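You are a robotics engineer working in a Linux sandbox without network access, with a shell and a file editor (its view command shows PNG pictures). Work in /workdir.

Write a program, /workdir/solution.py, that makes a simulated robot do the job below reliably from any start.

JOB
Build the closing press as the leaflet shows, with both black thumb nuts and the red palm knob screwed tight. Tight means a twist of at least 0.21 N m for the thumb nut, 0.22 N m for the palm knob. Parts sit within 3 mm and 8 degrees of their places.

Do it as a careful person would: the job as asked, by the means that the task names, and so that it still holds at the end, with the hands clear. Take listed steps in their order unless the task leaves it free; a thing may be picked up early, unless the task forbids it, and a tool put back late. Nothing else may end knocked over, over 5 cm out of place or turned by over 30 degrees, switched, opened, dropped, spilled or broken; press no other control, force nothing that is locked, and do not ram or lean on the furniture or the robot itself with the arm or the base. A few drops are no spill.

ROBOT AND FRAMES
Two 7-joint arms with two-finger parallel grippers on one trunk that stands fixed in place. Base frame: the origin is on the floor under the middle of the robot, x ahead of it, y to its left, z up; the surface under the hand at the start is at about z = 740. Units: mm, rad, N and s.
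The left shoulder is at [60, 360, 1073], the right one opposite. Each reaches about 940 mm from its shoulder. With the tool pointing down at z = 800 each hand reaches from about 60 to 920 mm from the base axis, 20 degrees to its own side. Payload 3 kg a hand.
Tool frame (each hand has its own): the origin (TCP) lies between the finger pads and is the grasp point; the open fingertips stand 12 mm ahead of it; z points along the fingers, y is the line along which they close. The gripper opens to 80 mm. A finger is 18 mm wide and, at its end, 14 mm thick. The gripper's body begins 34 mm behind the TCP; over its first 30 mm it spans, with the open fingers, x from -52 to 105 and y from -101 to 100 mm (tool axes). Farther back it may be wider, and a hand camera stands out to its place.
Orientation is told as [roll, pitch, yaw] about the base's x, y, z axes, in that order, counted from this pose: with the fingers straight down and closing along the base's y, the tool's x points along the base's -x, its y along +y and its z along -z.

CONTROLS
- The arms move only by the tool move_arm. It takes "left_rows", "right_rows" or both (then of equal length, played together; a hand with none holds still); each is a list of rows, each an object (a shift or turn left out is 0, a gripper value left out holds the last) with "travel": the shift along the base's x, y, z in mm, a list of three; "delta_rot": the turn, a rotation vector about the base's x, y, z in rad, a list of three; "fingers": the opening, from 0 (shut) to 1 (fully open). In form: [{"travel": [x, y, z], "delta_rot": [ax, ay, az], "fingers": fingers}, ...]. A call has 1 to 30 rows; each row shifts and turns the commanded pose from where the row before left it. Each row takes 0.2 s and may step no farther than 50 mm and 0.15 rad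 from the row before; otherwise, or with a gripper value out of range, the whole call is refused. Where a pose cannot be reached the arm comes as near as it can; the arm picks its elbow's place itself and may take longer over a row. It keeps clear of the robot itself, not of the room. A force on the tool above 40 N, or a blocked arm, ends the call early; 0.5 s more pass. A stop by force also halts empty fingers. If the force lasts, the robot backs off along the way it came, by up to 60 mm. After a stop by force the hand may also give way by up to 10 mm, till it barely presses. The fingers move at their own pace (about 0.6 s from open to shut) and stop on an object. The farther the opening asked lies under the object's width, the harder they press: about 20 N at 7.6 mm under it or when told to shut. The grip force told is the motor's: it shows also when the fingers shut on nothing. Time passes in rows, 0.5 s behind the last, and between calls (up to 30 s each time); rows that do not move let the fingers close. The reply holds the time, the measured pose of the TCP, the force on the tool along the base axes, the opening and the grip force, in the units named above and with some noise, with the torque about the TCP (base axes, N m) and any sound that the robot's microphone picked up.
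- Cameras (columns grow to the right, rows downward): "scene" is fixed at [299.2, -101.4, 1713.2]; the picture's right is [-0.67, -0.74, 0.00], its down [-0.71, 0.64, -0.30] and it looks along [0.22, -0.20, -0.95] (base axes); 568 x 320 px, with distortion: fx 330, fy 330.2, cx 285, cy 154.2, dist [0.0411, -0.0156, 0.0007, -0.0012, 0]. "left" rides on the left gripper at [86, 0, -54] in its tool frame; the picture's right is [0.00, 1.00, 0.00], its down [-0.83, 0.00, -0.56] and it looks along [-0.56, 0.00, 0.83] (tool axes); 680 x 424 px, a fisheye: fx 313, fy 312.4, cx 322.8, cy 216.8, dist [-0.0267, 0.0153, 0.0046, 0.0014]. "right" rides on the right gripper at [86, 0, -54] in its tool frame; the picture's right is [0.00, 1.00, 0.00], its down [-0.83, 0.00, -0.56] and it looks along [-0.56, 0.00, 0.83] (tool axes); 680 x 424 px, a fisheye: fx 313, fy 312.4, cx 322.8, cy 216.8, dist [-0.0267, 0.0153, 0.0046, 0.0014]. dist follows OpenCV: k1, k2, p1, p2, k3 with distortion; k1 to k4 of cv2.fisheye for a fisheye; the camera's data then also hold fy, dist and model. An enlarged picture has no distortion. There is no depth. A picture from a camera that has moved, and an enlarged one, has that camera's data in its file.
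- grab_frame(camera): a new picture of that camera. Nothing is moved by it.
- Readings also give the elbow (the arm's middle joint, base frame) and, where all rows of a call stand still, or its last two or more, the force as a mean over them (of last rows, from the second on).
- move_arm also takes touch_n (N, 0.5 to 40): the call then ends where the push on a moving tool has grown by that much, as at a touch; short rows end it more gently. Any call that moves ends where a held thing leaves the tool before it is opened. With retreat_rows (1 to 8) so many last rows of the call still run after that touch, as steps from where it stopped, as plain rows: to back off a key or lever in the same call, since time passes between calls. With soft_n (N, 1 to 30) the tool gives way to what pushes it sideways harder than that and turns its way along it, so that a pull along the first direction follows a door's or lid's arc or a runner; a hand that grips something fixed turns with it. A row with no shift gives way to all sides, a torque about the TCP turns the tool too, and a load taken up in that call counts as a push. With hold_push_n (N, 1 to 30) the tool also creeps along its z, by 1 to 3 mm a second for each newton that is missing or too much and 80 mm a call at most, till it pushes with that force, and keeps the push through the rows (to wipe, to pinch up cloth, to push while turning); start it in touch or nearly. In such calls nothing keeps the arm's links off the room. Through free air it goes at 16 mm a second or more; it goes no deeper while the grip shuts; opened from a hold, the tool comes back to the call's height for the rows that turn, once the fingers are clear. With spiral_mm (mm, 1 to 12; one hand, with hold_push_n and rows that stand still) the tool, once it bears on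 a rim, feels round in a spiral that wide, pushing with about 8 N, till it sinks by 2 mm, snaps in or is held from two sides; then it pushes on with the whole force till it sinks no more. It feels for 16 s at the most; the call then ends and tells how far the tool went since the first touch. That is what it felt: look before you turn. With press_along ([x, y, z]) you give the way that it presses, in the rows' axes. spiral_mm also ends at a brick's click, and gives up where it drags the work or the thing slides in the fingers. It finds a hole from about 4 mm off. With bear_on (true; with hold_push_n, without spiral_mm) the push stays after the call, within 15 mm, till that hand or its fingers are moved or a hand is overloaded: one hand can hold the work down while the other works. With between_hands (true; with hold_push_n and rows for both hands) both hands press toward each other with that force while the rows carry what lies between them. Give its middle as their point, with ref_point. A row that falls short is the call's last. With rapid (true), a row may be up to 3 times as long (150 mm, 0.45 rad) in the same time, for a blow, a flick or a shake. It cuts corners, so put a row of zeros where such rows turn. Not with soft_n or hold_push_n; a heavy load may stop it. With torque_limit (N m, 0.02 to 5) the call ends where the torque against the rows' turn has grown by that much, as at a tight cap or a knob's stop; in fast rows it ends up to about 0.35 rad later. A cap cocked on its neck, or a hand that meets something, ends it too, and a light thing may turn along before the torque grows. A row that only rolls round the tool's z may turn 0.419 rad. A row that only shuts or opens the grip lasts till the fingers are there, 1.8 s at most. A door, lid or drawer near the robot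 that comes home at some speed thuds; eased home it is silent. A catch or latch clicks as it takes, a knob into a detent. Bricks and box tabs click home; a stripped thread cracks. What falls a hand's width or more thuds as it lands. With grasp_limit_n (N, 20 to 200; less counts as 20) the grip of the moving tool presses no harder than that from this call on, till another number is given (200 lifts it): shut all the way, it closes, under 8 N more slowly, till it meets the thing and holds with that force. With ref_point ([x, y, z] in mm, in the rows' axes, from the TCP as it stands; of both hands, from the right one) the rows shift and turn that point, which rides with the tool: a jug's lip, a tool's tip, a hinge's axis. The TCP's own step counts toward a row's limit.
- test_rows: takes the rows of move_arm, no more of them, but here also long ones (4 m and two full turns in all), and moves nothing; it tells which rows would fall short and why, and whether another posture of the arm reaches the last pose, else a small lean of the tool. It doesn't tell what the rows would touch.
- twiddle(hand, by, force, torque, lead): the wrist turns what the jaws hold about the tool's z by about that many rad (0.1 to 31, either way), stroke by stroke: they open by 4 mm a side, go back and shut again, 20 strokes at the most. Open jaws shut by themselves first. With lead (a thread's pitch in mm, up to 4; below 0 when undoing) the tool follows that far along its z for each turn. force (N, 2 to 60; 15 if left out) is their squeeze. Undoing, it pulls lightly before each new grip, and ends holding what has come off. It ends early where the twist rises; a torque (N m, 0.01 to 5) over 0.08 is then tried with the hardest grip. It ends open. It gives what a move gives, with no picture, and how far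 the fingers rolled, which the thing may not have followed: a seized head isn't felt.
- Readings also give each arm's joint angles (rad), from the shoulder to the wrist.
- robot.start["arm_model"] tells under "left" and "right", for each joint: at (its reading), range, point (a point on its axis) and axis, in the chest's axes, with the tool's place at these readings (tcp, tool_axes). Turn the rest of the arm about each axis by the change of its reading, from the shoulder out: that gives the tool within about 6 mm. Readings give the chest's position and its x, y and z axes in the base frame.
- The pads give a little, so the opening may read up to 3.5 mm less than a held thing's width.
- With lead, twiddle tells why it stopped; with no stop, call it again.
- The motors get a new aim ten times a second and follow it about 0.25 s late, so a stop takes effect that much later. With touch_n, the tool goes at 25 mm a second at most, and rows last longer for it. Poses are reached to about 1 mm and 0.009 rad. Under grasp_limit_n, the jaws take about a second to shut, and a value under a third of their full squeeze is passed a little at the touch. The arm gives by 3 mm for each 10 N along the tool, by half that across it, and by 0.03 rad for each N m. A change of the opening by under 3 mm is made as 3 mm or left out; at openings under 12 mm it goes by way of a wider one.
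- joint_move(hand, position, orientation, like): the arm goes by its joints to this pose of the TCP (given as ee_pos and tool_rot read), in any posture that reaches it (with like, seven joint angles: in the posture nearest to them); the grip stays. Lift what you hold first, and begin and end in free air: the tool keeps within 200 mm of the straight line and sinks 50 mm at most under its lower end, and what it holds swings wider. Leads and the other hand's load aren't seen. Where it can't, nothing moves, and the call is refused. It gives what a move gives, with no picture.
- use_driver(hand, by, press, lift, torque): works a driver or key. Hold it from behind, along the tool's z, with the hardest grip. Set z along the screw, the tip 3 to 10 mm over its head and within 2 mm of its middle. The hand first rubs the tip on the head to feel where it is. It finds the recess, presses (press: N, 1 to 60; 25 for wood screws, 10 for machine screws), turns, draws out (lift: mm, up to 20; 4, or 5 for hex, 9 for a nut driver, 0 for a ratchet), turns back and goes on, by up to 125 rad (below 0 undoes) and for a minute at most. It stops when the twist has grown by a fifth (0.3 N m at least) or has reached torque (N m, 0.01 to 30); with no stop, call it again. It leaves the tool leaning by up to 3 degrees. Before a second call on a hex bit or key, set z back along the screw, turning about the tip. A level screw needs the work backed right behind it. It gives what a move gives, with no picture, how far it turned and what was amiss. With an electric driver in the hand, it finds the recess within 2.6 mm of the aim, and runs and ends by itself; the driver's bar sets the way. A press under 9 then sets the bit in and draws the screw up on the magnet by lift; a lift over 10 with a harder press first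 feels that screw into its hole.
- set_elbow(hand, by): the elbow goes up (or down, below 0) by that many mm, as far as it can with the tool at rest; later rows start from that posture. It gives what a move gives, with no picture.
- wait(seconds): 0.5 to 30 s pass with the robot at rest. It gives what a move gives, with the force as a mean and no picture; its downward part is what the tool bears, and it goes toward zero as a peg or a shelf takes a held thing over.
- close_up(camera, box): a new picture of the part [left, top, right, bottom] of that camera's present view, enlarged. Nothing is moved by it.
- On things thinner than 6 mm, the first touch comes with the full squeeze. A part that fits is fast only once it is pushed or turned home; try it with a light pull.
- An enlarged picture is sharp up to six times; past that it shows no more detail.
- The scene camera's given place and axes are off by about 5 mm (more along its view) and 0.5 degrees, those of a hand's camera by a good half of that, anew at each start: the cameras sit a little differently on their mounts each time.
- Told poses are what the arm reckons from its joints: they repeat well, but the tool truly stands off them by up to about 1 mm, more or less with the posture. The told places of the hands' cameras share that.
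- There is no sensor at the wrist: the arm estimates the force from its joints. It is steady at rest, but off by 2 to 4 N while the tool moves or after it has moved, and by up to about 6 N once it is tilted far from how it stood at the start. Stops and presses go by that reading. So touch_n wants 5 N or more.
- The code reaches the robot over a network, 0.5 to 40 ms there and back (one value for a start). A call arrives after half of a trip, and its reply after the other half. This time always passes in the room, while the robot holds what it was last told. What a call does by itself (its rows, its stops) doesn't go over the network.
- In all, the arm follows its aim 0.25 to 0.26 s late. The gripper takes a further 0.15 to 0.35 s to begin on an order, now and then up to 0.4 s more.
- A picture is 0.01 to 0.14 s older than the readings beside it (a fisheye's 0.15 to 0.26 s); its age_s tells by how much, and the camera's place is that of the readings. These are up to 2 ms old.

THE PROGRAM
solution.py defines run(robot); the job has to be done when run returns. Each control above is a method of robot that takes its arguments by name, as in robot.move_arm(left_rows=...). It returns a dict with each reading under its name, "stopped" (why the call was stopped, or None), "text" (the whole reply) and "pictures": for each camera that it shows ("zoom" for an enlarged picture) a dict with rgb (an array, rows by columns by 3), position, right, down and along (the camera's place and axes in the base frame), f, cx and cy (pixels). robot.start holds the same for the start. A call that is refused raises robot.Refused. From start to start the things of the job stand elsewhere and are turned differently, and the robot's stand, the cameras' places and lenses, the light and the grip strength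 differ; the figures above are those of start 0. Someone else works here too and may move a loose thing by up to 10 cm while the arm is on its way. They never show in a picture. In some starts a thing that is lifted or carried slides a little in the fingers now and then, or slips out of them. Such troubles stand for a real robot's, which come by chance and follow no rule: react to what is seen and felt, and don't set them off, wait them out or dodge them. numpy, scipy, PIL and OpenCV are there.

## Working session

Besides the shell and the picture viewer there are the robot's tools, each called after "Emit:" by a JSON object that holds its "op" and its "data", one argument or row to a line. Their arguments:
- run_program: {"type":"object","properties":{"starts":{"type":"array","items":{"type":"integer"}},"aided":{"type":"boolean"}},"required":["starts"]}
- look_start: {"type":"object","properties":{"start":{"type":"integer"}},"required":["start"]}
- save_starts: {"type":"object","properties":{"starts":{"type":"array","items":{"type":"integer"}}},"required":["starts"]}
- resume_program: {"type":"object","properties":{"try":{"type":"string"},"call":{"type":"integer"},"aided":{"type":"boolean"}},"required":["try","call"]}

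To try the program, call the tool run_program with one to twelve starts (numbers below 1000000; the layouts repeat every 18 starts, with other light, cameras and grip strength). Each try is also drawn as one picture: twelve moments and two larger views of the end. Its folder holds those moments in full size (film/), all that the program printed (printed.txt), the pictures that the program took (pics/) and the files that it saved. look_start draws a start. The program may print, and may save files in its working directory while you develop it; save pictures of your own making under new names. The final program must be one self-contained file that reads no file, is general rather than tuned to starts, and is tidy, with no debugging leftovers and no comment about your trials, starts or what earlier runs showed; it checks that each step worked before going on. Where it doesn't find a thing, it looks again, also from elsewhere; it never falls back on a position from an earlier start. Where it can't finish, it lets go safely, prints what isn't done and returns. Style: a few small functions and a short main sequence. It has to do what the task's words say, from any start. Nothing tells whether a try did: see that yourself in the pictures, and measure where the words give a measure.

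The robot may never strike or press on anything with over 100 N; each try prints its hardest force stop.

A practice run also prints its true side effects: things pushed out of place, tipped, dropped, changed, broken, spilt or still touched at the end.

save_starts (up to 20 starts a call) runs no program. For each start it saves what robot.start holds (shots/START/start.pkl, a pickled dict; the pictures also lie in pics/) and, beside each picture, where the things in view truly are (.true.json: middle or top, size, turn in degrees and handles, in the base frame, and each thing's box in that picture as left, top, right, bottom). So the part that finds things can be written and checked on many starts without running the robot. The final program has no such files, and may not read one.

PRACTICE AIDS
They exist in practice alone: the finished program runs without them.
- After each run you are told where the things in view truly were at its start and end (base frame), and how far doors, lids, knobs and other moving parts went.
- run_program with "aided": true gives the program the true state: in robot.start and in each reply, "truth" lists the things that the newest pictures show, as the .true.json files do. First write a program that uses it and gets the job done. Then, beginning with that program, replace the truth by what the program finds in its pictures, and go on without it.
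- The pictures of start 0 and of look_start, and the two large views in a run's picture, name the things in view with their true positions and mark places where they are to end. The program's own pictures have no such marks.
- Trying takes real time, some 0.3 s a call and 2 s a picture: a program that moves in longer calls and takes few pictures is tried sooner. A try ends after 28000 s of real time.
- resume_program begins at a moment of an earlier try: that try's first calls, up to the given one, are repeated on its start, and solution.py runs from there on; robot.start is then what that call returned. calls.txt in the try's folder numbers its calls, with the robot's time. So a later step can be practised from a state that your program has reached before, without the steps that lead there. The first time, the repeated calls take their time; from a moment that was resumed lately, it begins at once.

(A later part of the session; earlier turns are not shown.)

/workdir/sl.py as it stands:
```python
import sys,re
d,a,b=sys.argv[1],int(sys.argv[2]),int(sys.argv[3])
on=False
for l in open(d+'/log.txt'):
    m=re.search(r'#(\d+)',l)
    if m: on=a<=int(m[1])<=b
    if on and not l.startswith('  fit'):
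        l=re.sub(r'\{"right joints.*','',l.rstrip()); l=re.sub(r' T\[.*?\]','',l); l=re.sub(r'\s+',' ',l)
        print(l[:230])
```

```bash
cd /workdir && python sl.py runs/022_start166 60 76 | cut -c1-200; echo; python sl.py runs/022_start164 806 818 | cut -c1-200; echo;  python sl.py runs/022_start170 636 750 | grep -v "move_[0-9]* -> \[.* 98[45]\.[0-9]\]\|move_[0-9]* -> \[.* 98[45]\. *\]" | cut -c1-200
```

```text
 #60 t109 move_3 -> [ 354.6 -271.2 788.1] rot[ 0. 0.15 -1.61] F[-0. -1. -1.] op45.0 gf0 el[ 194. -382. 1370.] 
 #61 t112 move_10{'touch_n': 10} -> [ 354.3 -270.8 756.7] rot[ 0. 0.15 -1.61] F[-1. -0. -1.] op45.0 gf0 el[ 239. -378. 1345.] 
 #62 t113 move_1{'grasp_limit_n': 60} -> [ 354.4 -270.6 757. ] rot[ 0. 0.15 -1.61] F[ 0. -1. -1.] op35.6 gf36 el[ 239. -375. 1346.] 
 #63 t116 move_10 -> [ 354. -271. 934.9] rot[ 0. 0.15 -1.61] F[-0. -2. -3.] op35.6 gf36 el[ -19. -435. 1381.] 
 <take Grip(36,4.4,-31.6,0.00) cpu 0.3
 >over_place t116 #63 (die block base 0 Grip(36,4.4,-31.6,0.00) [ 494.73 -322.27 777.61 1.57 0.15])
 #64 t122 move_27 -> [ 439.8 -308.3 935. ] rot[0. 0.15 1.56] F[-0. -0. -2.] op35.6 gf36 el[ 99. -525. 1352.] 
 #66 t123 move_5 -> [ 549.6 -307.6 934.6] rot[0. 0.15 1.57] F[-2. -1. -2.] op35.6 gf36 el[ 180. -477. 1353.] 
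 meas f019 base v27-28 [ 494.74 -290.29 739.99 1.57] d [-0.03 -0.01 -0.01 -0.04] q [0.66 0.72]
 <over_place [ 494.67 -321.92 777.01 1.57 0.15] cpu 0.2
 >lower t123 #67 (die block [ 494.67 -321.92 777.01 1.57 0.15])
 #68 t126 move_8 -> [ 494.5 -322. 796.7] rot[0. 0.15 1.57] F[-1. 0. -1.] op35.6 gf37 el[ 233. -493. 1316.] 
 #69 t128 move_11{'touch_n': 7} -> [ 494.8 -321.9 777.4] rot[0. 0.15 1.57] F[ 1. -0. -3.] op35.6 gf36 el[ 247. -497. 1303.] stopped in row 10 (right hand): the force on the tool passed its limit at 40
 #70 t129 move_1{'grasp_limit_n': 60} -> [ 494.9 -322. 777.6] rot[0. 0.15 1.57] F[ 1. -1. -0.] op45.6 gf0 el[ 247. -497. 1303.] 
 >seated t129 #70 (die block 0 [ 494.67 -321.92 777.01 1.57 0.15])
 #71 t132 move_9 -> [ 495. -322.3 934.3] rot[0. 0.15 1.57] F[-0. -1. -1.] op45.6 gf0 el[ 130. -473. 1371.] 
 #72 t133 move_4 -> [ 549.8 -306.6 935.2] rot[0. 0.15 1.57] F[-1. 1. -1.] op45.6 gf0 el[ 175. -446. 1366.] 
 #74 t134 move_5 -> [ 440.2 -306.9 934.7] rot[0.01 0.16 1.57] F[-1. -1. -1.] op45.6 gf0 el[ 94. -497. 1368.] 
 meas f020 die block v29-30 [ 494.71 -289.95 758.83 1.57] d [-0.03 0.33 -1.17 -0.06] q [0.61 0.77]
 <seated True cpu 0.2
STEP t134 #75 (locating pin die block -45)
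 >plan t134 #75 (((locating pin [ 538.62 -137.15 739.87 -0.47]) (locating pin [ 328.42 -134.69 739.88 -0.47])) locating pin [ 494.64 -335.29 758. 1.57])
 <plan ((locating pin [ 328.42 -134.69 739.88 -0.47]) Grip(14,20.0,0.0,0.00) [ 328.42 -134.69 771.88 0.85 0. ] [ 494.64 -335.29 790. 1.3 0. ]) cpu 1.2
 >take t134 #76 ((locating pin [ 328.42 -134.69 739.88 -0.47]) Grip(14,20.0,0.0,0.00) [ 328.42 -134.69 771.88 0.85 0. ])

 #806 t797 move_10{'touch_n': 10} -> [ 388.3 -152.8 765. ] rot[0. 0. 1.26] F[ 0. -1. 0.] op27.6 gf0 el[ 275. -402. 1315.] 
 #807 t798 move_1{'grasp_limit_n': 60} -> [ 388.3 -152.8 765.1] rot[0. 0. 1.26] F[ 0. -1. 0.] op18.2 gf44 el[ 275. -402. 1315.] 
 #808 t801 move_9 -> [ 388.4 -153.2 934.4] rot[0. 0. 1.26] F[-0. -1. 0.] op18.2 gf43 el[ 147. -487. 1361.] 
 <take Grip(19,13.1,-0.2,0.00) cpu 0.3
 >over_place t801 #808 (lock nest die block -18 Grip(19,13.1,-0.2,0.00) [ 414.83 -315.81 791. 1.39 0. ])
 #809 t802 move_6 -> [ 360.6 -305.8 935.2] rot[0. 0. 1.39] F[ 1. -3. -0.] op18.2 gf43 el[ 19. -595. 1296.] 
 #811 t804 move_5 -> [ 469.4 -326.1 935.2] rot[0. 0. 1.38] F[-1. -2. 1.] op18.2 gf43 el[ 106. -565. 1323.] 
 meas f107 die block v141-142 [ 417.07 -297.91 759.99 1.39] d [-1.03 0.2 -0.01 0.32] q [0.95 0.96]
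 <over_place [ 413.86 -315.81 791.06 1.39 0. ] cpu 0.2
 >lower t804 #812 (lock nest [ 413.86 -315.81 791.06 1.39 0. ])
 #813 t806 move_7 -> [ 413.2 -316.4 818.6] rot[0. 0. 1.39] F[-0. -1. 3.] op18.2 gf43 el[ 161. -540. 1326.] 
 #814 t808 move_14{'touch_n': 7} -> [ 414.4 -315.7 800.1] rot[0. 0. 1.39] F[ 0. -2. 3.] op18.2 gf44 el[ 179. -542. 1316.] stopped in row 9 (right hand): the force on the tool changed by as much as was
 #815 t810 move_3{'hold_push_n': 8, 'spiral_mm': 4, 'press_along': [0, 0, -1]} -> [ 414. -315.9 788.4] rot[0. 0. 1.39] F[ 1. -1. 2.] op18.2 gf43 el[ 190. -545. 1309.] stopped in row 3 (right hand): th
 #816 t812 move_3{'touch_n': 7} -> [ 414. -316. 789.5] rot[0. 0. 1.39] F[ 1. -1. 2.] op18.2 gf43 el[ 189. -545. 1310.] 
 #817 t813 move_1{'grasp_limit_n': 60} -> [ 414. -316. 789.5] rot[0. 0. 1.39] F[ 1. -1. 2.] op28.3 gf0 el[ 189. -545. 1310.] 
 >seated t813 #817 (lock nest -18 [ 413.86 -315.81 791.06 1.39 0. ])
 #818 t815 move_8 -> [ 413.2 -315.4 935.1] rot[0. 0. 1.39] F[ 1. -4. 1.] op28.3 gf0 el[ 61. -571. 1322.] 

 #636 t1260 move_8 -> [ 502. -379.7 935. ] rot[ 0. -0.55 1.3 ] F[-0. 1. -0.] op38.2 gf0 el[ 122. -370. 1394.] 
 #637 t1261 move_3 -> [ 501.4 -378.9 935. ] rot[ 0. -0.55 1.3 ] F[ 0. 0. -1.] op38.2 gf0 el[ 121. -369. 1394.] 
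 #638 t1267 move_30{'touch_n': 10} -> [ 501.5 -379.5 814.8] rot[ 0. -0.55 1.3 ] F[1. 3. 1.] op38.2 gf0 el[ 220. -394. 1355.] 
 #639 t1271 move_17{'touch_n': 10} -> [ 501.4 -379.4 755.4] rot[ 0. -0.55 1.3 ] F[-2. 2. 5.] op38.2 gf0 el[ 267. -409. 1321.] 
 #640 t1272 move_1{'grasp_limit_n': 60} -> [ 501.3 -379.5 755.4] rot[ 0. -0.55 1.3 ] F[-2. 1. 3.] op27.2 gf23 el[ 267. -409. 1321.] 
 #641 t1275 move_10 -> [ 500.4 -379.6 934.1] rot[ 0. -0.55 1.3 ] F[ 1. 3. -2.] op27.2 gf23 el[ 121. -369. 1394.] 
 <take Grip(29,2.6,-1.9,0.00) cpu 0.0
 >set_down t1275 #641 ([ 721.88 -563.9 758.15 -2.25 0.8 ])
 #642 t1276 move_3 -> [ 500.5 -379.6 933.9] rot[ 0. -0.55 1.3 ] F[ 1. 3. -2.] op27.2 gf24 el[ 121. -369. 1394.] 
 #643 t1282 move_30 -> [ 723.2 -563.5 934.9] rot[ 0. 0.8 -2.25] F[-2. 3. 0.] op27.2 gf23 el[ 273. -464. 1297.] 
 #644 t1285 move_9 -> [ 723.4 -562.6 777.7] rot[ 0. 0.8 -2.24] F[-1. 3. 0.] op27.2 gf23 el[ 323. -491. 1215.] 
 #645 t1288 move_16{'touch_n': 7} -> [ 723.1 -562.6 759.3] rot[ 0. 0.8 -2.24] F[-3. 2. 1.] op27.2 gf23 el[ 328. -494. 1203.] stopped in row 12 (right hand): the force on the tool changed by as much as
 #646 t1289 move_1{'grasp_limit_n': 60} -> [ 723.1 -562.6 759.2] rot[ 0. 0.8 -2.24] F[-3. 2. 1.] op38.2 gf0 el[ 328. -494. 1203.] 
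 #647 t1290 move_6 -> [ 723.3 -562.2 789. ] rot[ 0. 0.8 -2.24] F[-3. 2. -1.] op38.2 gf0 el[ 320. -490. 1222.] 
 #648 t1292 move_8 -> [ 723.2 -562.1 935.1] rot[ 0. 0.8 -2.24] F[ 0. 2. -1.] op38.2 gf0 el[ 273. -464. 1297.] 
 #649 t1294 move_3 -> [ 723.2 -562.1 934.9] rot[ 0. 0.8 -2.24] F[ 0. 2. -1.] op38.2 gf0 el[ 273. -464. 1297.] 
 #650 t1298 move_21 -> [ 464.5 -465.3 1053.9] rot[0. 0. 0.] F[1. 0. 0.] op38.2 gf0 el[ 23. -350. 1397.] 
 #651 t1299 joint0{'position': [465.1, -466.2, 1054.7], 'orientation': [0, 0, 0], 'like': [-0.255, -0.372, -0.002, 2.508, 0.0, 1.005, -0.257]} -> [ 465.2 -465.8 1054.7] rot[0. 0. 0.] F[ 1. 1. -1.] op3
 >identify t1299 #651 (fallen thumb nut [ 725. -560. 740. 4.04])
 #652 t1302 move_12 -> [ 750.9 -499.7 1004.5] rot[0. 0.3 1.15] F[ 1. 2. -0.] op38.2 gf0 el[ 305. -396. 1286.] 
 <identify None cpu 0.1
 <shift True cpu 2.3
 >plan t1302 #653 (() thumb nut [ 634.77 -263.46 843. 1.68])
 <plan None cpu 0.0
 >prepare t1302 #653 (thumb nut)
 >shift t1302 #653 ((fallen thumb nut [ 725. -560. 740. 4.04]) thumb nut)
 >plan t1302 #653 (((fallen thumb nut [ 725. -560. 740. 4.04])) thumb nut [ 710. -545. 740. 1.68])
 <plan ((fallen thumb nut [ 725. -560. 740. 4.04]) Grip(29,7.0,-7.0,0.00) [ 729.37 -554.53 759.84 -2.25 -0.55] [ 707.92 -549.55 756.45 -2. 0.8 ]) cpu 0.1
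 >take t1302 #654 ((fallen thumb nut [ 725. -560. 740. 4.04]) Grip(29,7.0,-7.0,0.00) [ 729.37 -554.53 759.84 -2.25 -0.55])
 #655 t1309 move_29 -> [ 729.9 -553.5 934.3] rot[ 0. -0.55 -2.24] F[4. 0. 0.] op38.2 gf0 el[ 349. -334. 1223.] 
 #656 t1310 move_3 -> [ 729. -554.3 934.5] rot[ 0. -0.54 -2.25] F[3. 0. 1.] op38.2 gf0 el[ 349. -335. 1224.] 
 #657 t1316 move_30{'touch_n': 10} -> [ 729. -554.9 814.7] rot[ 0. -0.54 -2.25] F[ 0. -0. 2.] op38.2 gf0 el[ 372. -331. 1166.] 
 #658 t1320 move_16{'touch_n': 10} -> [ 729. -554.6 758.5] rot[ 0. -0.54 -2.25] F[ 2. -1. 2.] op38.2 gf0 el[ 381. -329. 1127.] 
 #659 t1321 move_1{'grasp_limit_n': 60} -> [ 728.9 -554.6 758.5] rot[ 0. -0.54 -2.25] F[ 2. -1. 2.] op0.0 gf17 el[ 381. -329. 1127.] 
 FAILED take the fallen thumb nut is not in the fingers
 FAILED shift the fallen thumb nut is not in the fingers
 FAILED prepare the fallen thumb nut is not in the fingers
Looking again: the fallen thumb nut is not in the fingers.
 >put_back t1321 #659 ()
 #660 t1322 move_1{'grasp_limit_n': 60} -> [ 728.9 -554.6 758.5] rot[ 0. -0.54 -2.25] F[ 2. -1. 2.] op10.0 gf0 el[ 381. -329. 1127.] 
 >survey t1322 #660 ()
 #661 t1325 move_10 -> [ 729. -554.5 933.7] rot[ 0. -0.54 -2.25] F[ 1. 0. -0.] op10.0 gf0 el[ 351. -322. 1216.] 
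 #662 t1330 move_20 -> [ 464.2 -466.4 1054.2] rot[ 0. 0. -0.] F[ 1. -0. -1.] op10.0 gf0 el[ 2. -462. 1378.] 
 #663 t1332 joint0{'position': [465.1, -466.2, 1054.7], 'orientation': [0, 0, 0], 'like': [-0.255, -0.372, -0.002, 2.508, 0.0, 1.005, -0.257]} -> [ 465.1 -466.2 1054.7] rot[-0. -0. 0.] F[0. 1. 1.] op1
 #664 t1336 move_17 -> [ 582.4 -673.3 986. ] rot[0. 0.31 1.8 ] F[ 3. 1. -1.] op10.0 gf0 el[ 190. -420. 1367.] 
 >identify t1365 #695 (palm knob [ 626.6 -597.97 740. 0. ])
 #696 t1399 move_18 -> [ 659.2 -541. 1004.2] rot[0. 0.3 1.05] F[1. 0. 1.] op10.0 gf0 el[ 241. -396. 1342.] 
 >way_up t1399 #697 (palm knob [ 626.9 -599.91 740. -0.04])
 #698 t1402 move_8 -> [ 627. -600.1 935.4] rot[0. 0. 0.4] F[0. 1. 1.] op10.0 gf0 el[ 237. -424. 1339.] 
 <way_up palm knob cpu 0.1
 <identify (palm knob [ 626.9 -599.91 740. -0.04]) cpu 0.7
 >identify t1402 #699 (thumb nut [ 710.6 -576.97 740. 0. ])
 #700 t1404 move_9 -> [ 738.9 -517.5 1005.2] rot[0.01 0.3 1.13] F[ 0. 0. -0.] op10.0 gf0 el[ 300. -395. 1292.] 
 >way_up t1404 #701 (thumb nut [ 709.94 -576.05 740. 0. ])
 #702 t1407 move_8 -> [ 710.5 -576.4 934.9] rot[0. 0. 0.48] F[1. 1. 1.] op10.0 gf0 el[ 287. -429. 1298.] 
 <way_up thumb nut cpu 0.1
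 <identify (thumb nut [ 709.94 -576.05 740. 0. ]) cpu 0.2
 loose ((keeper bar [ 545.62 -498.51 739.92 1.86]) (palm knob [ 626.9 -599.91 740. -0.04]) (punch [629.29 -93.83 739.91 0.18]) (punch [471.2 -94.5 739.93 -0.26]) (thumb nut [ 709.94 -576.05 740. 0. ])
 missing ()
 >plan t1407 #703 (((thumb nut [ 709.94 -576.05 740. 0. ])) thumb nut [ 634.77 -263.46 843. 1.68])
 <plan ((thumb nut [ 709.94 -576.05 740. 0. ]) Grip(29,3.0,0.0,0.00) [ 709.94 -576.05 755. 0.85 0. ] [ 634.77 -263.46 858. 0.85 0. ]) cpu 1.4
 >take t1407 #704 ((thumb nut [ 709.94 -576.05 740. 0. ]) Grip(29,3.0,0.0,0.00) [ 709.94 -576.05 755. 0.85 0. ])
 #705 t1410 move_5 -> [ 710.1 -576.7 934.9] rot[0. 0. 0.85] F[ 0. -0. 1.] op38.0 gf0 el[ 284. -436. 1298.] 
 #707 t1412 move_6 -> [ 709.2 -576. 785.9] rot[0. 0. 0.85] F[-0. -0. 0.] op38.0 gf0 el[ 330. -452. 1232.] 
 meas f118 thumb nut v222-223 [ 709.8 -575.8 739.99 -0.01] d [-0.14 0.25 -0.01 -0.45] q [0.93 0.83]
 #709 t1413 move_3 -> [ 710. -575.4 786. ] rot[0. 0. 0.85] F[ 1. -1. 1.] op38.0 gf0 el[ 330. -452. 1232.] 
 #710 t1416 move_10{'touch_n': 10} -> [ 710.2 -575.7 754.3] rot[0. 0. 0.85] F[1. 1. 1.] op38.0 gf0 el[ 340. -455. 1213.] 
 #711 t1417 move_1{'grasp_limit_n': 60} -> [ 710.2 -575.7 754.3] rot[0. 0. 0.85] F[1. 1. 1.] op28.4 gf23 el[ 340. -455. 1213.] 
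 #712 t1419 move_10 -> [ 709.7 -575.9 934.6] rot[0. 0. 0.85] F[0. 1. 1.] op28.4 gf23 el[ 284. -437. 1298.] 
 <take Grip(29,2.3,0.3,0.00) cpu 0.3
 >over_place t1419 #712 (thumb nut ram plate 80 Grip(29,2.3,0.3,0.00) [ 634.77 -263.46 858. 0.85 0. ])
 #713 t1422 move_9 -> [ 676.4 -299.5 934.4] rot[ 0. -0. 0.86] F[1. 1. 1.] op28.4 gf23 el[ 251. -355. 1338.] 
 #715 t1423 move_5 -> [ 593.7 -227.2 934.8] rot[0. 0. 0.85] F[-1. -0. 1.] op28.4 gf23 el[ 199. -337. 1367.] 
 meas f119 ram plate v224-225 [ 643.24 -343.45 824.01 1.68] d [-0.37 -0.48 0.01 -0.13] q [0.71 0.56]
 <over_place [ 634.8 -263.66 857.31 0.85 0. ] cpu 0.3
 >lower t1423 #716 (thumb nut [ 634.8 -263.66 857.31 0.85 0. ])
 #717 t1425 move_6 -> [ 634.6 -263.8 883.6] rot[0. 0. 0.85] F[-0. 2. 0.] op28.4 gf22 el[ 250. -344. 1338.] 
 #718 t1428 move_14{'touch_n': 7} -> [ 634.7 -262.5 857.4] rot[0. 0. 0.85] F[1. 1. 2.] op28.0 gf23 el[ 264. -343. 1328.] stopped in row 13 (right hand): the force on the tool changed by as much as was
 #719 t1429 move_1{'grasp_limit_n': 60} -> [ 634.7 -262.6 857.4] rot[0. 0. 0.85] F[0. 0. 3.] op38.0 gf0 el[ 264. -343. 1328.] 
 >screw t1429 #719 (thumb nut 80 7)
 #720 t1432 move_11 -> [ 635.4 -264.4 859.8] rot[0. 0. 1.96] F[0. 1. 1.] op38.0 gf0 el[ 267. -368. 1326.] 
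 #721 t1498 twidd0{'by': 31, 'force': 20, 'torque': 0.3, 'lead': 1.25} -> [ 634.6 -262.6 856.5] rot[-0. 0.01 -2.24] F[0. 2. 0.] op44.8 gf0 el[ 245. -240. 1314.] {'fingers rolled': 19.897, 'strokes': 7
 #722 t1560 twidd0{'by': 31, 'force': 20, 'torque': 0.3, 'lead': 1.25} -> [ 634.1 -263.6 853.5] rot[ 0. 0.01 -2.25] F[1. 1. 0.] op44.4 gf0 el[ 245. -239. 1313.] {'fingers rolled': 15.708, 'strokes': 6
 #723 t1586 twidd0{'by': 31, 'force': 20, 'torque': 0.3, 'lead': 1.25} -> [ 634.2 -263.3 853. ] rot[ 0.01 -0.01 -0.98] F[1. 1. 2.] op42.4 gf0 el[ 255. -283. 1324.] the twist at the wrist rose to the t
 #724 t1591 move_25 -> [ 634.1 -262.6 853.1] rot[ 0. -0. 1.97] F[-0. 1. -1.] op42.4 gf0 el[ 267. -352. 1325.] 
 #725 t1593 move_1{'grasp_limit_n': 60} -> [ 634.1 -262.6 853.1] rot[ 0. -0. 1.97] F[-0. 1. -0.] op28.8 gf22 el[ 267. -352. 1325.] 
 #726 t1598 move_20{'torque_limit': 0.45} -> [ 634.5 -262.9 853.2] rot[0. 0. 1.28] F[ 2. 2. -0.] op27.2 gf23 el[ 265. -337. 1326.] 
 #727 t1599 move_1{'grasp_limit_n': 60} -> [ 634.4 -262.9 853.2] rot[0. 0. 1.27] F[-0. 2. -0.] op38.2 gf0 el[ 265. -337. 1326.] 
 #728 t1601 move_8 -> [ 633.9 -263.9 853.2] rot[0. 0. 1.95] F[ 0. 0. -0.] op38.2 gf0 el[ 266. -349. 1326.] 
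 #729 t1613 twidd0{'by': 31, 'force': 20, 'torque': 0.3, 'lead': 0.1} -> [ 634.3 -263.9 853.4] rot[-0. 0. 1.91] F[0. 0. 0.] op43.6 gf0 el[ 266. -349. 1326.] the twist at the wrist rose to the torque a
 #730 t1614 move_3 -> [ 634.2 -263.7 853.4] rot[ 0. -0. 1.96] F[ 0. 0. -0.] op43.6 gf0 el[ 267. -350. 1326.] 
 #731 t1615 move_1{'grasp_limit_n': 60} -> [ 634.2 -263.7 853.5] rot[ 0. -0. 1.96] F[ 2. 0. -0.] op28.2 gf23 el[ 267. -350. 1326.] 
 #732 t1622 move_20{'torque_limit': 0.45} -> [ 633.9 -263.9 853.4] rot[0. 0. 1.28] F[-1. 1. 0.] op27.4 gf23 el[ 264. -336. 1327.] 
 #733 t1623 move_1{'grasp_limit_n': 60} -> [ 633.9 -264.1 853.4] rot[0. 0. 1.26] F[-1. 1. 0.] op38.4 gf0 el[ 264. -335. 1327.] 
 #734 t1625 move_8 -> [ 635. -263.5 852.2] rot[0. 0. 1.95] F[ 0. -1. 0.] op38.4 gf0 el[ 268. -351. 1325.] 
 #735 t1655 twidd0{'by': 31, 'force': 20, 'torque': 0.3, 'lead': 0.1} -> [ 633.4 -262.3 855.5] rot[ 0. 0.01 -0.39] F[-1. 1. 0.] op43.6 gf0 el[ 257. -300. 1326.] the twist at the wrist rose to the torq
 #736 t1660 move_21 -> [ 633.7 -261.8 853.8] rot[0. 0.01 1.96] F[-0. -0. 1.] op43.6 gf0 el[ 267. -351. 1326.] 
 #737 t1661 move_1{'grasp_limit_n': 60} -> [ 632.8 -262.1 853.7] rot[0. 0.01 1.97] F[-2. -1. 1.] op27.6 gf23 el[ 266. -352. 1326.] 
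 #738 t1666 move_20{'torque_limit': 0.38} -> [ 632.7 -262.5 853.7] rot[0.01 0. 1.26] F[-4. -2. -0.] op27.6 gf23 el[ 264. -338. 1327.] 
 #739 t1668 move_1{'grasp_limit_n': 60} -> [ 633.6 -261.7 853.8] rot[0. 0. 1.26] F[0. 0. 1.] op38.4 gf0 el[ 265. -337. 1327.] 
 #740 t1670 move_8 -> [ 634.1 -262.6 853.1] rot[-0. 0. 1.97] F[0. 0. 1.] op38.4 gf0 el[ 267. -354. 1325.] 
 #741 t1733 twidd0{'by': 31, 'force': 20, 'torque': 0.3, 'lead': 0.1} -> [ 630.8 -262.5 856. ] rot[-0. -0. -2.67] F[-0. 2. 0.] op43.0 gf0 el[ 200. -74. 1145.] {'fingers rolled': 7.365, 'strokes': 9}
 #742 t1760 twidd0{'by': 31, 'force': 20, 'torque': 0.3, 'lead': 0.1} -> [ 630.5 -262.6 855.9] rot[-0.01 -0. -2.68] F[1. 1. 0.] op27.8 gf18 el[ 200. -73. 1141.] the arm has no room for the strokes {'f
 FAILED screw the thumb nut did not get snug
Looking again: the thumb nut did not get snug.
 >put_back t1760 #742 ()
 #743 t1761 move_1{'grasp_limit_n': 60} -> [ 630.5 -262.7 855.9] rot[-0.01 0. -2.68] F[0. 1. 0.] op36.8 gf0 el[ 200. -73. 1141.] 
 >survey t1761 #743 ()
 #744 t1762 move_6 -> [ 630.5 -262.7 855.9] rot[-0.01 0. -2.68] F[0. 1. 0.] op36.8 gf0 el[ 200. -73. 1141.] {'right hand out of reach, approached as far as the arm can': 'row 1 (row 1: joint 7 at its 
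 #745 t1763 move_6 -> [ 630.5 -262.7 855.8] rot[-0.01 0. -2.68] F[0. 1. 0.] op36.8 gf0 el[ 200. -73. 1141.] {'right hand out of reach, approached as far as the arm can': 'row 1 (row 1: joint 7 at its 
 #746 t1764 move_30 -> [ 630.5 -262.7 855.8] rot[-0.01 0. -2.68] F[0. 1. 0.] op36.8 gf0 el[ 200. -73. 1141.] {'right hand out of reach, approached as far as the arm can': 'row 1 (row 1: joint 7 at its
 #747 t1764 move_30 -> [ 630.5 -262.7 855.8] rot[-0.01 0. -2.68] F[0. 1. 0.] op36.8 gf0 el[ 200. -73. 1141.] {'right hand out of reach, approached as far as the arm can': 'row 1 (row 1: joint 7 at its
 #748 t1766 joint0{'position': [465.1, -466.2, 1054.7], 'orientation': [0, 0, 0], 'like': [-0.255, -0.372, -0.002, 2.508, 0.0, 1.005, -0.257]} -> [ 616.6 -287. 849.9] rot[-0.04 -0.07 -2.6 ] F[-3. 0. 2
 #749 t1767 move_20 -> [ 612.8 -321.5 861.4] rot[-0.01 -0.03 -2.79] F[-2. 1. 0.] op33.8 gf0 el[ 211. -74. 1030.] {'right hand out of reach, approached as far as the arm can': 'row 2 (row 2: joint 2, 7
 #750 t1767 move_18 -> [ 612. -322.8 862.1] rot[-0.01 -0.03 -2.8 ] F[-0. -0. -0.] op33.8 gf0 el[ 211. -71. 1063.] {'right hand out of reach, approached as far as the arm can': 'row 1 (row 1: joint 7 a
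```

```bash
cd /workdir && cp press_022.py solution.py && wc -l press.py && sed -n 1,330p press.py
```

```text
985 press.py
"""Builds the closing press with the right arm, finding every part with that hand's camera.

A part's pose is (x, y, z of its underside, yaw). A hand pose is (x, y, z, yaw, tilt), the tilt
being about the line along which the fingers close, so that a part held that way stays upright.
"""
from contextlib import suppress
from dataclasses import dataclass, replace
from itertools import product

import cv2
import numpy as np
from scipy import ndimage
from scipy.linalg import eigvalsh
from scipy.optimize import least_squares
from scipy.spatial import Delaunay, cKDTree
from scipy.spatial.transform import Rotation

TABLE = 740.0
TRAVEL = 935.0      # height of the hand between places
SHOULDER = np.array([60.0, -360.0, 1073.0])
DOWN = np.diag([-1.0, 1.0, -1.0])
PITCH = 1.25        # of the studs' thread
SNUG = 0.3          # N m to which a nut or the knob is run down
NIPS = (0.45, 0.45, 0.38, 0.3)  # N m to which it is then tightened: the first that the fingers can pass on
SLIDE = 13.0        # how far a part may have slid down in the fingers
SLANT = -0.55       # tilt at which a fallen part is taken, to be tilted upright
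TRIES = 8


class Failed(Exception):
    """A step did not work."""


# ---------------------------------------------------------------- the parts

def ring(radius, z, x=0.0, squash=1.0):
    """A level circle, or an ellipse that is shorter along x, as rows of (x, y, z, normal x, normal y)."""
    a = np.linspace(0, 2 * np.pi, int(6.3 * radius), endpoint=False)
    normal = np.arctan2(squash * np.sin(a), np.cos(a))
    return np.c_[x + squash * radius * np.cos(a), radius * np.sin(a), z + 0 * a, np.cos(normal), np.sin(normal)]


def oblong(length, width, z, x=0.0, corner=1.0):
    """A level rectangle without its corners, in the same form."""
    a, b = (np.linspace(corner - s / 2, s / 2 - corner, int(s - 2 * corner)) for s in (length, width))
    return np.vstack([np.c_[x + a, s * width / 2 + 0 * a, z + 0 * a, 0 * a, s + 0 * a] for s in (-1, 1)]
                     + [np.c_[x + s * length / 2 + 0 * b, b, z + 0 * b, s + 0 * b, 0 * b] for s in (-1, 1)])


@dataclass
class Grip:
    width: float        # of the part between the pads
    tips: float         # height of the fingertips over the part's underside
    along: float = 0.0  # from the part's middle toward the hand's heading
    turn: float = 0.0   # of the hand against the part's length

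    @property
    def opening(self):
        return self.width + 9


@dataclass(eq=False)
class Kind:
    name: str
    size: tuple                 # length and width
    rims: list                  # the edges of its top face, the outer one first
    colour: tuple               # log brightness, red/green and green/blue, against the table's
    grips: tuple = ()           # the best one first
    heights: tuple = (0, 0, 0)  # its underside over the table where it meets its place, is let go, and ends
    studs: tuple = ()           # what stands out over the top face
    lean: float = 0.0           # of a fallen part: the turn that stands it on its +x end

    def __post_init__(self):
        self.round, self.edges = self.size[0] == self.size[1], np.vstack(self.rims)
        self.flat, self.top = self.size[0] > 50, self.edges[0, 2]
        self.entry, self.let_go, self.seat = self.heights
        self.upright, self.turned, self.period = self, self, np.pi


def fallen(upright, size, rims, colour, along, lean=np.pi / 2, tips=3.5):
    """A kind of part as it looks lying on its side, with the place near its upper end where it is held."""
    grips = [Grip(size[1], tips, along), Grip(size[1], tips, -along, np.pi)]
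    grips += [Grip(size[0], tips, turn=turn) for turn in (np.pi / 2, -np.pi / 2)]
    kind = Kind("fallen " + upright.name, size, rims, colour, grips, studs=(oblong(size[0], 4, size[1]),), lean=lean)
    kind.upright, kind.turned, kind.period = upright, upright, 2 * np.pi
    return kind


def upturned(lying, rim, boss, lean):
    """A round kind of part as it looks upside down, with its boss on top; one turn lays it on its side."""
    upright = lying.upright
    kind = Kind("upturned " + upright.name, upright.size, [rim, boss], upright.colour, [Grip(upright.size[0], 3, -2)],
                studs=(boss,), lean=lean)
    kind.upright, kind.turned = upright, lying
    return kind


def headed(length, head, widths, z):
    """The outline of a lying bolt: its head at -x, its shank at +x."""
    shank = oblong(length - head, widths[1], z, head / 2)
    return [oblong(head, widths[0], z, (head - length) / 2), shank[shank[:, 3] >= 0]]


BASE = Kind("base", (210, 90), [oblong(210, 90, 20), ring(4.8, 20, -45), ring(4.8, 20, 45)], (-0.1, -0.73, 0),
            studs=(ring(6, 112, -80), ring(6, 112, 80)))
BLOCK = Kind("die block", (116, 36), [oblong(116, 36, 16), ring(4.8, 16, -45), ring(4.8, 16, 45),
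                                      oblong(27.5, 20.5, 16, -18), oblong(27.5, 20.5, 16, 18)], (0.03, -1.03, -1.05),
             [Grip(36, 5, along) for along in (0, -32, 32)], (23, 20, 20))
PIN = Kind("locating pin", (14, 14), [ring(7, 38)], (-0.3, -0.18, -0.27), [Grip(14, 20)], (36, 18, 10))
NEST = Kind("lock nest", (26, 19), [oblong(26, 19, 27), oblong(20, 13, 27)], (0.6, -0.25, -0.26),
            [Grip(19, 13), Grip(26, 13, turn=np.pi / 2)], (36, 26, 20))
COLLAR = Kind("stop collar", (21.6, 21.6), [ring(10.8, 28), ring(6.7, 28)], (0.18, 0.03, 0.7),
              [Grip(21.6, 12)], (112, 58, 20))
SPRING = Kind("return spring", (21.6, 21.6), [ring(10.8, 34), ring(7.3, 34)], (0.05, 0.03, 0.95),
              [Grip(21.6, 19)], (112, 51, 48))
PLATE = Kind("ram plate", (196, 40), [oblong(196, 40, 12, corner=7), ring(7, 12, -80), ring(7, 12, 80),
                                      ring(4.8, 12, -18), ring(4.8, 12, 18)], (0.5, -0.29, -0.33),
             [Grip(40, 2)] + [Grip(8, 22, turn=turn) for turn in (1.57, 0.8, -0.8, 0)], (112, 84, 84), (ring(4, 44),))
NUT = Kind("thumb nut", (29.4, 29.4), [ring(14.7, 16), ring(4.3, 16)], (-0.43, -0.22, -0.3),
           [Grip(29.4, 3)], (112, 103, 96))
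PUNCH = Kind("punch", (14, 14), [ring(7, 44)], (0.5, -0.22, -0.26), [Grip(14, 27)], (96, 71, 62))
BAR = Kind("keeper bar", (62, 24), [oblong(62, 24, 10, corner=5), ring(4.8, 10)], (-0.08, 0.45, 1.1),
           [Grip(24, 2), Grip(62, 2, turn=np.pi / 2), Grip(24, 2, -15), Grip(24, 2, 15)], (128, 106, 106))
KNOB = Kind("palm knob", (44, 44), [ring(22, 30)], (-0.34, 1.22, -0.12), [Grip(44, 14)], (128, 123, 116), (ring(17, 37),))
LYING_NUT = fallen(NUT, (16, 29.4), headed(16, 11, (29.4, 20), 14.7), NUT.colour, -7, 1.35, 7)
LYING_KNOB = fallen(KNOB, (36, 44), headed(36, 16, (44, 25), 22), KNOB.colour, -11, 1.36, 9)
UPTURNED = {NUT: upturned(LYING_NUT, ring(14.7, 11), ring(10, 16), 1.35),
            KNOB: upturned(LYING_KNOB, ring(22, 16), ring(12.5, 36), 1.48)}
FALLEN = [fallen(PIN, (38, 14), headed(38, 12, (14, 8), 7), (-0.55, -0.15, -0.22), -14, 1.45),
          fallen(PUNCH, (44, 14), headed(44, 10, (14, 8), 7), (0.1, -0.15, -0.17), -18, 1.48),
          fallen(COLLAR, (28, 21.6), [oblong(28, 21.6, 11, corner=2)], (-0.3, 0.17, 0.85), -15),
          fallen(SPRING, (35, 21.6), [oblong(34, 21, 11, corner=2)], (-0.3, 0.05, 1.0), -14),
          fallen(NEST, (27, 26), [oblong(27, 26, 19)], NEST.colour, -15),
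          fallen(NEST, (27, 19), [oblong(27, 19, 26)], NEST.colour, -15),
          fallen(KNOB, (45, 44), [ring(22, 24, -6.5, 0.7), headed(45, 30, (44, 25), 15)[1]], KNOB.colour, -5, 1.13, 9),
          LYING_NUT, LYING_KNOB, *UPTURNED.values()]

# The leaflet's order: the part, the part that it is lined up with, and its place along the press.
STEPS = [(BLOCK, BASE, 0), (PIN, BLOCK, -45), (PIN, BLOCK, 45), (NEST, BLOCK, -18), (NEST, BLOCK, 18),
         (COLLAR, BASE, -80), (COLLAR, BASE, 80), (SPRING, BASE, -80), (SPRING, BASE, 80), (PLATE, BASE, 0),
         (NUT, PLATE, -80), (NUT, PLATE, 80), (PUNCH, PLATE, -18), (PUNCH, PLATE, 18), (BAR, PLATE, 0),
         (KNOB, PLATE, 0)]


def postures(kind):
    return [kind] + [other for other in FALLEN if other.upright is kind]


def heading(yaw):
    return np.array([np.cos(yaw), np.sin(yaw), 0.0])


def bearing(pose):
    """The direction from the shoulder to a place."""
    return np.arctan2(pose[1] - SHOULDER[1], pose[0] - SHOULDER[0])


def nearest(angle, to, period):
    return to + (angle - to + period / 2) % period - period / 2


def placed(edges, pose):
    c, s = np.cos(pose[3]), np.sin(pose[3])
    turn = np.array([[c, s], [-s, c]])
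    return np.c_[edges[:, :2] @ turn + pose[:2], edges[:, 2] + pose[2], edges[:, 3:] @ turn]


def slot(guide, kind, along):
    """The pose in which a part ends, from the pose of the part that it is lined up with."""
    return np.r_[guide[:2] + along * heading(guide[3])[:2], TABLE + kind.seat, guide[3]]


def tops(kind, pose):
    return placed(np.vstack([kind.rims[0], *kind.studs])[::2], pose)[:, :3]


def body(kind, pose, floor=TABLE):
    """Points whose hull is the part, as far as it stands above a given height."""
    top = placed(kind.rims[0][::2], pose)[:, :3]
    return np.vstack([top, top * [1, 1, 0] + [0, 0, max(pose[2], floor)]])


# ---------------------------------------------------------------- the hand

def axes(pose):
    return Rotation.from_euler("ZY", pose[3:]).as_matrix() @ DOWN


def hand_boxes(opening):
    """Fingers, body, motor, camera, its bracket and the wrist, as (low, high) corners in the tool frame."""
    gap = opening / 2
    fingers = [[(-w, gap, z0), (w, gap + thick, z1)] for w, thick, z0, z1 in
               ((9, 14, -4, 12), (10, 20, -12, -4), (11, 26, -34, -12))]
    fingers += [[(x0, -y1, z0), (x1, -y0, z1)] for (x0, y0, z0), (x1, y1, z1) in fingers]
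    return np.array(fingers + [[(-21, -101, -95), (21, 101, -34)], [(-28, -90, -104), (28, 90, -70)],
                               [(-52, -17, -80), (-21, 17, -44)],
                               [(75, -15, -82), (106, 15, -50)], [(52, -15, -95), (80, 15, -72)],
                               [(21, -15, -100), (52, 15, -80)], [(-46, -46, -260), (46, 46, -100)]])


def gaps(pose, opening, points):
    """How far each point is from the hand."""
    low, high = hand_boxes(opening).transpose(1, 0, 2)
    local = ((points - pose[:3]) @ axes(pose))[:, None]
    return np.sqrt((np.maximum(np.maximum(low - local, local - high), 0) ** 2).sum(2).min(1))


def strain(pose):
    """0 for a pose that the arm reaches with ease, 1 at the end of its reach or of its wrist's turn."""
    tool = axes(pose)[:, 2]
    wrist = pose[:3] - 207 * tool
    stretch = np.hypot(np.linalg.norm(np.cross(wrist - SHOULDER, tool)) - 88, (wrist - SHOULDER) @ tool)
    outward = tool @ heading(bearing(wrist))
    return max(0, (250 - stretch) / 28, (stretch - 670) / 42, (abs(pose[3] - bearing(wrist) - 0.785) - 2.45) / 0.4,
               (outward - (stretch - 350) / 900) / 0.15 if outward > 0.05 else 0)


def apart(one, other):
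    """The largest difference between two hand poses, a hundredth of a rad counting as 1 mm."""
    return np.abs((one - other) * [1, 1, 1, 100, 100]).max()


def raised(pose, z=TRAVEL):
    return np.r_[pose[:2], z, pose[3:]]


class Arm:
    """The right arm. It keeps track of the commanded pose, from which the rows count."""

    def __init__(self, robot):
        self.robot = robot
        self.aim = np.zeros(5)
        self.take(robot.start)

    def take(self, reply, trust=1.0):
        """Notes a reply and draws the commanded pose toward the measured one."""
        tool = Rotation.from_euler("xyz", reply["right_tool_rot"]).as_matrix()
        tcp = np.array(reply["right_ee_pos"], float)
        yaw = nearest(np.arctan2(-tool[0, 1], tool[1, 1]), bearing(tcp) + 0.785, 2 * np.pi)
        self.pose = np.r_[tcp, yaw, np.arctan2(-tool[2, 0], tool[2, 2])]
        self.tool = tool @ DOWN
        self.opening, self.gripping = reply["right_opening"], reply["right_grip_force"] > 3
        self.stopped = reply.get("stopped") or ""
        if self.stopped or apart(self.pose, self.aim) > 2.5:
            trust = 1.0
        self.aim = self.aim + trust * (self.pose - self.aim)
        self.aim_tool = self.tool if trust == 1 else axes(self.aim)
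        return reply

    def rows(self, poses, step, turn):
        rows, last, tool = [], self.aim, self.aim_tool
        for goal in poses:
            count = 1 + int(max(np.linalg.norm((goal - last)[:3]) / step, np.linalg.norm((goal - last)[3:]) / turn))
            for pose in np.linspace(last, goal, count + 1)[1:]:
                rows.append({"travel": (pose - last)[:3].tolist(),
                             "delta_rot": Rotation.from_matrix(axes(pose) @ tool.T).as_rotvec().tolist()})
                last, tool = pose, axes(pose)
        return rows

    def reaches(self, *poses):
        return "every row is in reach" in self.robot.test_rows(right_rows=self.rows(poses, 900, 1.2))["text"]

    def move(self, *poses, step=40, opening=None, **options):
        """Goes through the poses and settles; False if something stopped it."""
        for path in (poses, poses[-1:]):
            rows = self.rows(path, step, 0.13) + [{}, {}]
            if opening is not None:
                rows[0]["fingers"] = min(opening / 80, 1)
            for first in range(0, len(rows), 30):
                reply = self.robot.move_arm(right_rows=rows[first:first + 30], **options)
                if reply["stopped"]:
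                    break
            self.aim = np.array(path[-1], float)
            self.take(reply, 0 if options else 0.4)
            if options or self.stopped or apart(self.pose, path[-1]) < 2:
                break
        return not self.stopped

    def fingers(self, opening):
        self.take(self.robot.move_arm(right_rows=[{"fingers": min(opening / 80, 1)}], grasp_limit_n=60), 0)

    def feel_in(self):
        """Presses the held part down, feeling round for its hole; True if it sank or is held from the sides."""
        self.take(self.robot.move_arm(right_rows=[{}] * 3, hold_push_n=8, spiral_mm=4, press_along=[0, 0, -1]))
        return "sank" in self.stopped

    def rise(self):
        return self.move(raised(self.aim, max(self.aim[2], TRAVEL)), step=25)

    def unwind(self):
        """Goes back to the start's pose and posture, since steep tilts can leave a joint at its end."""
        start = self.robot.start
        self.rise()
        self.move(np.r_[start["right_ee_pos"], 0, 0])
        with suppress(self.robot.Refused):
            self.take(self.robot.joint_move(hand="right", position=list(start["right_ee_pos"]), orientation=[0, 0, 0],
                                            like=list(start["right_joint angles"])))


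# ---------------------------------------------------------------- seeing

class View:
    """A picture as log brightness, two log colour ratios and a mask that leaves out the hand."""

    def __init__(self, picture, mount, hidden):
        self.picture = picture
        self.remount(mount)
        rgb = cv2.GaussianBlur(picture["rgb"].astype(np.float32), (0, 0), 0.7)
        red, green, blue = cv2.split(np.log(rgb + 0.15 * np.median(rgb) + 2))
        mask = np.ones(red.shape, np.float32)
        if "dist" in picture:
            rows, columns = np.indices(red.shape)
            mask[(np.hypot(columns - picture["cx"], rows - picture["cy"]) > 330) | (rows > 375)] = 0
        for points in hidden:
            cv2.fillConvexPoly(mask, cv2.convexHull(self.project(points).clip(-9000, 9000).astype(np.int32)), 0)
        self.image = cv2.merge([(red + green + blue) / 3, 1.5 * (red - green), 1.5 * (green - blue), mask])

    def remount(self, mount):
        """Corrects the told place of the camera by a shift and a turn in its own axes."""
        told = np.array([self.picture[key] for key in ("right", "down", "along")]).T
        self.position = self.picture["position"] + told @ mount[:3]
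        self.axes = told @ Rotation.from_rotvec(mount[3:]).as_matrix()

    def project(self, points):
        return pixels(self.picture, (points - self.position) @ self.axes)

    def sample(self, points):
        return cv2.remap(self.image, np.float32(self.project(points))[None], None, cv2.INTER_LINEAR)[0]

    def plan(self, corner, shape, cell, z):
```

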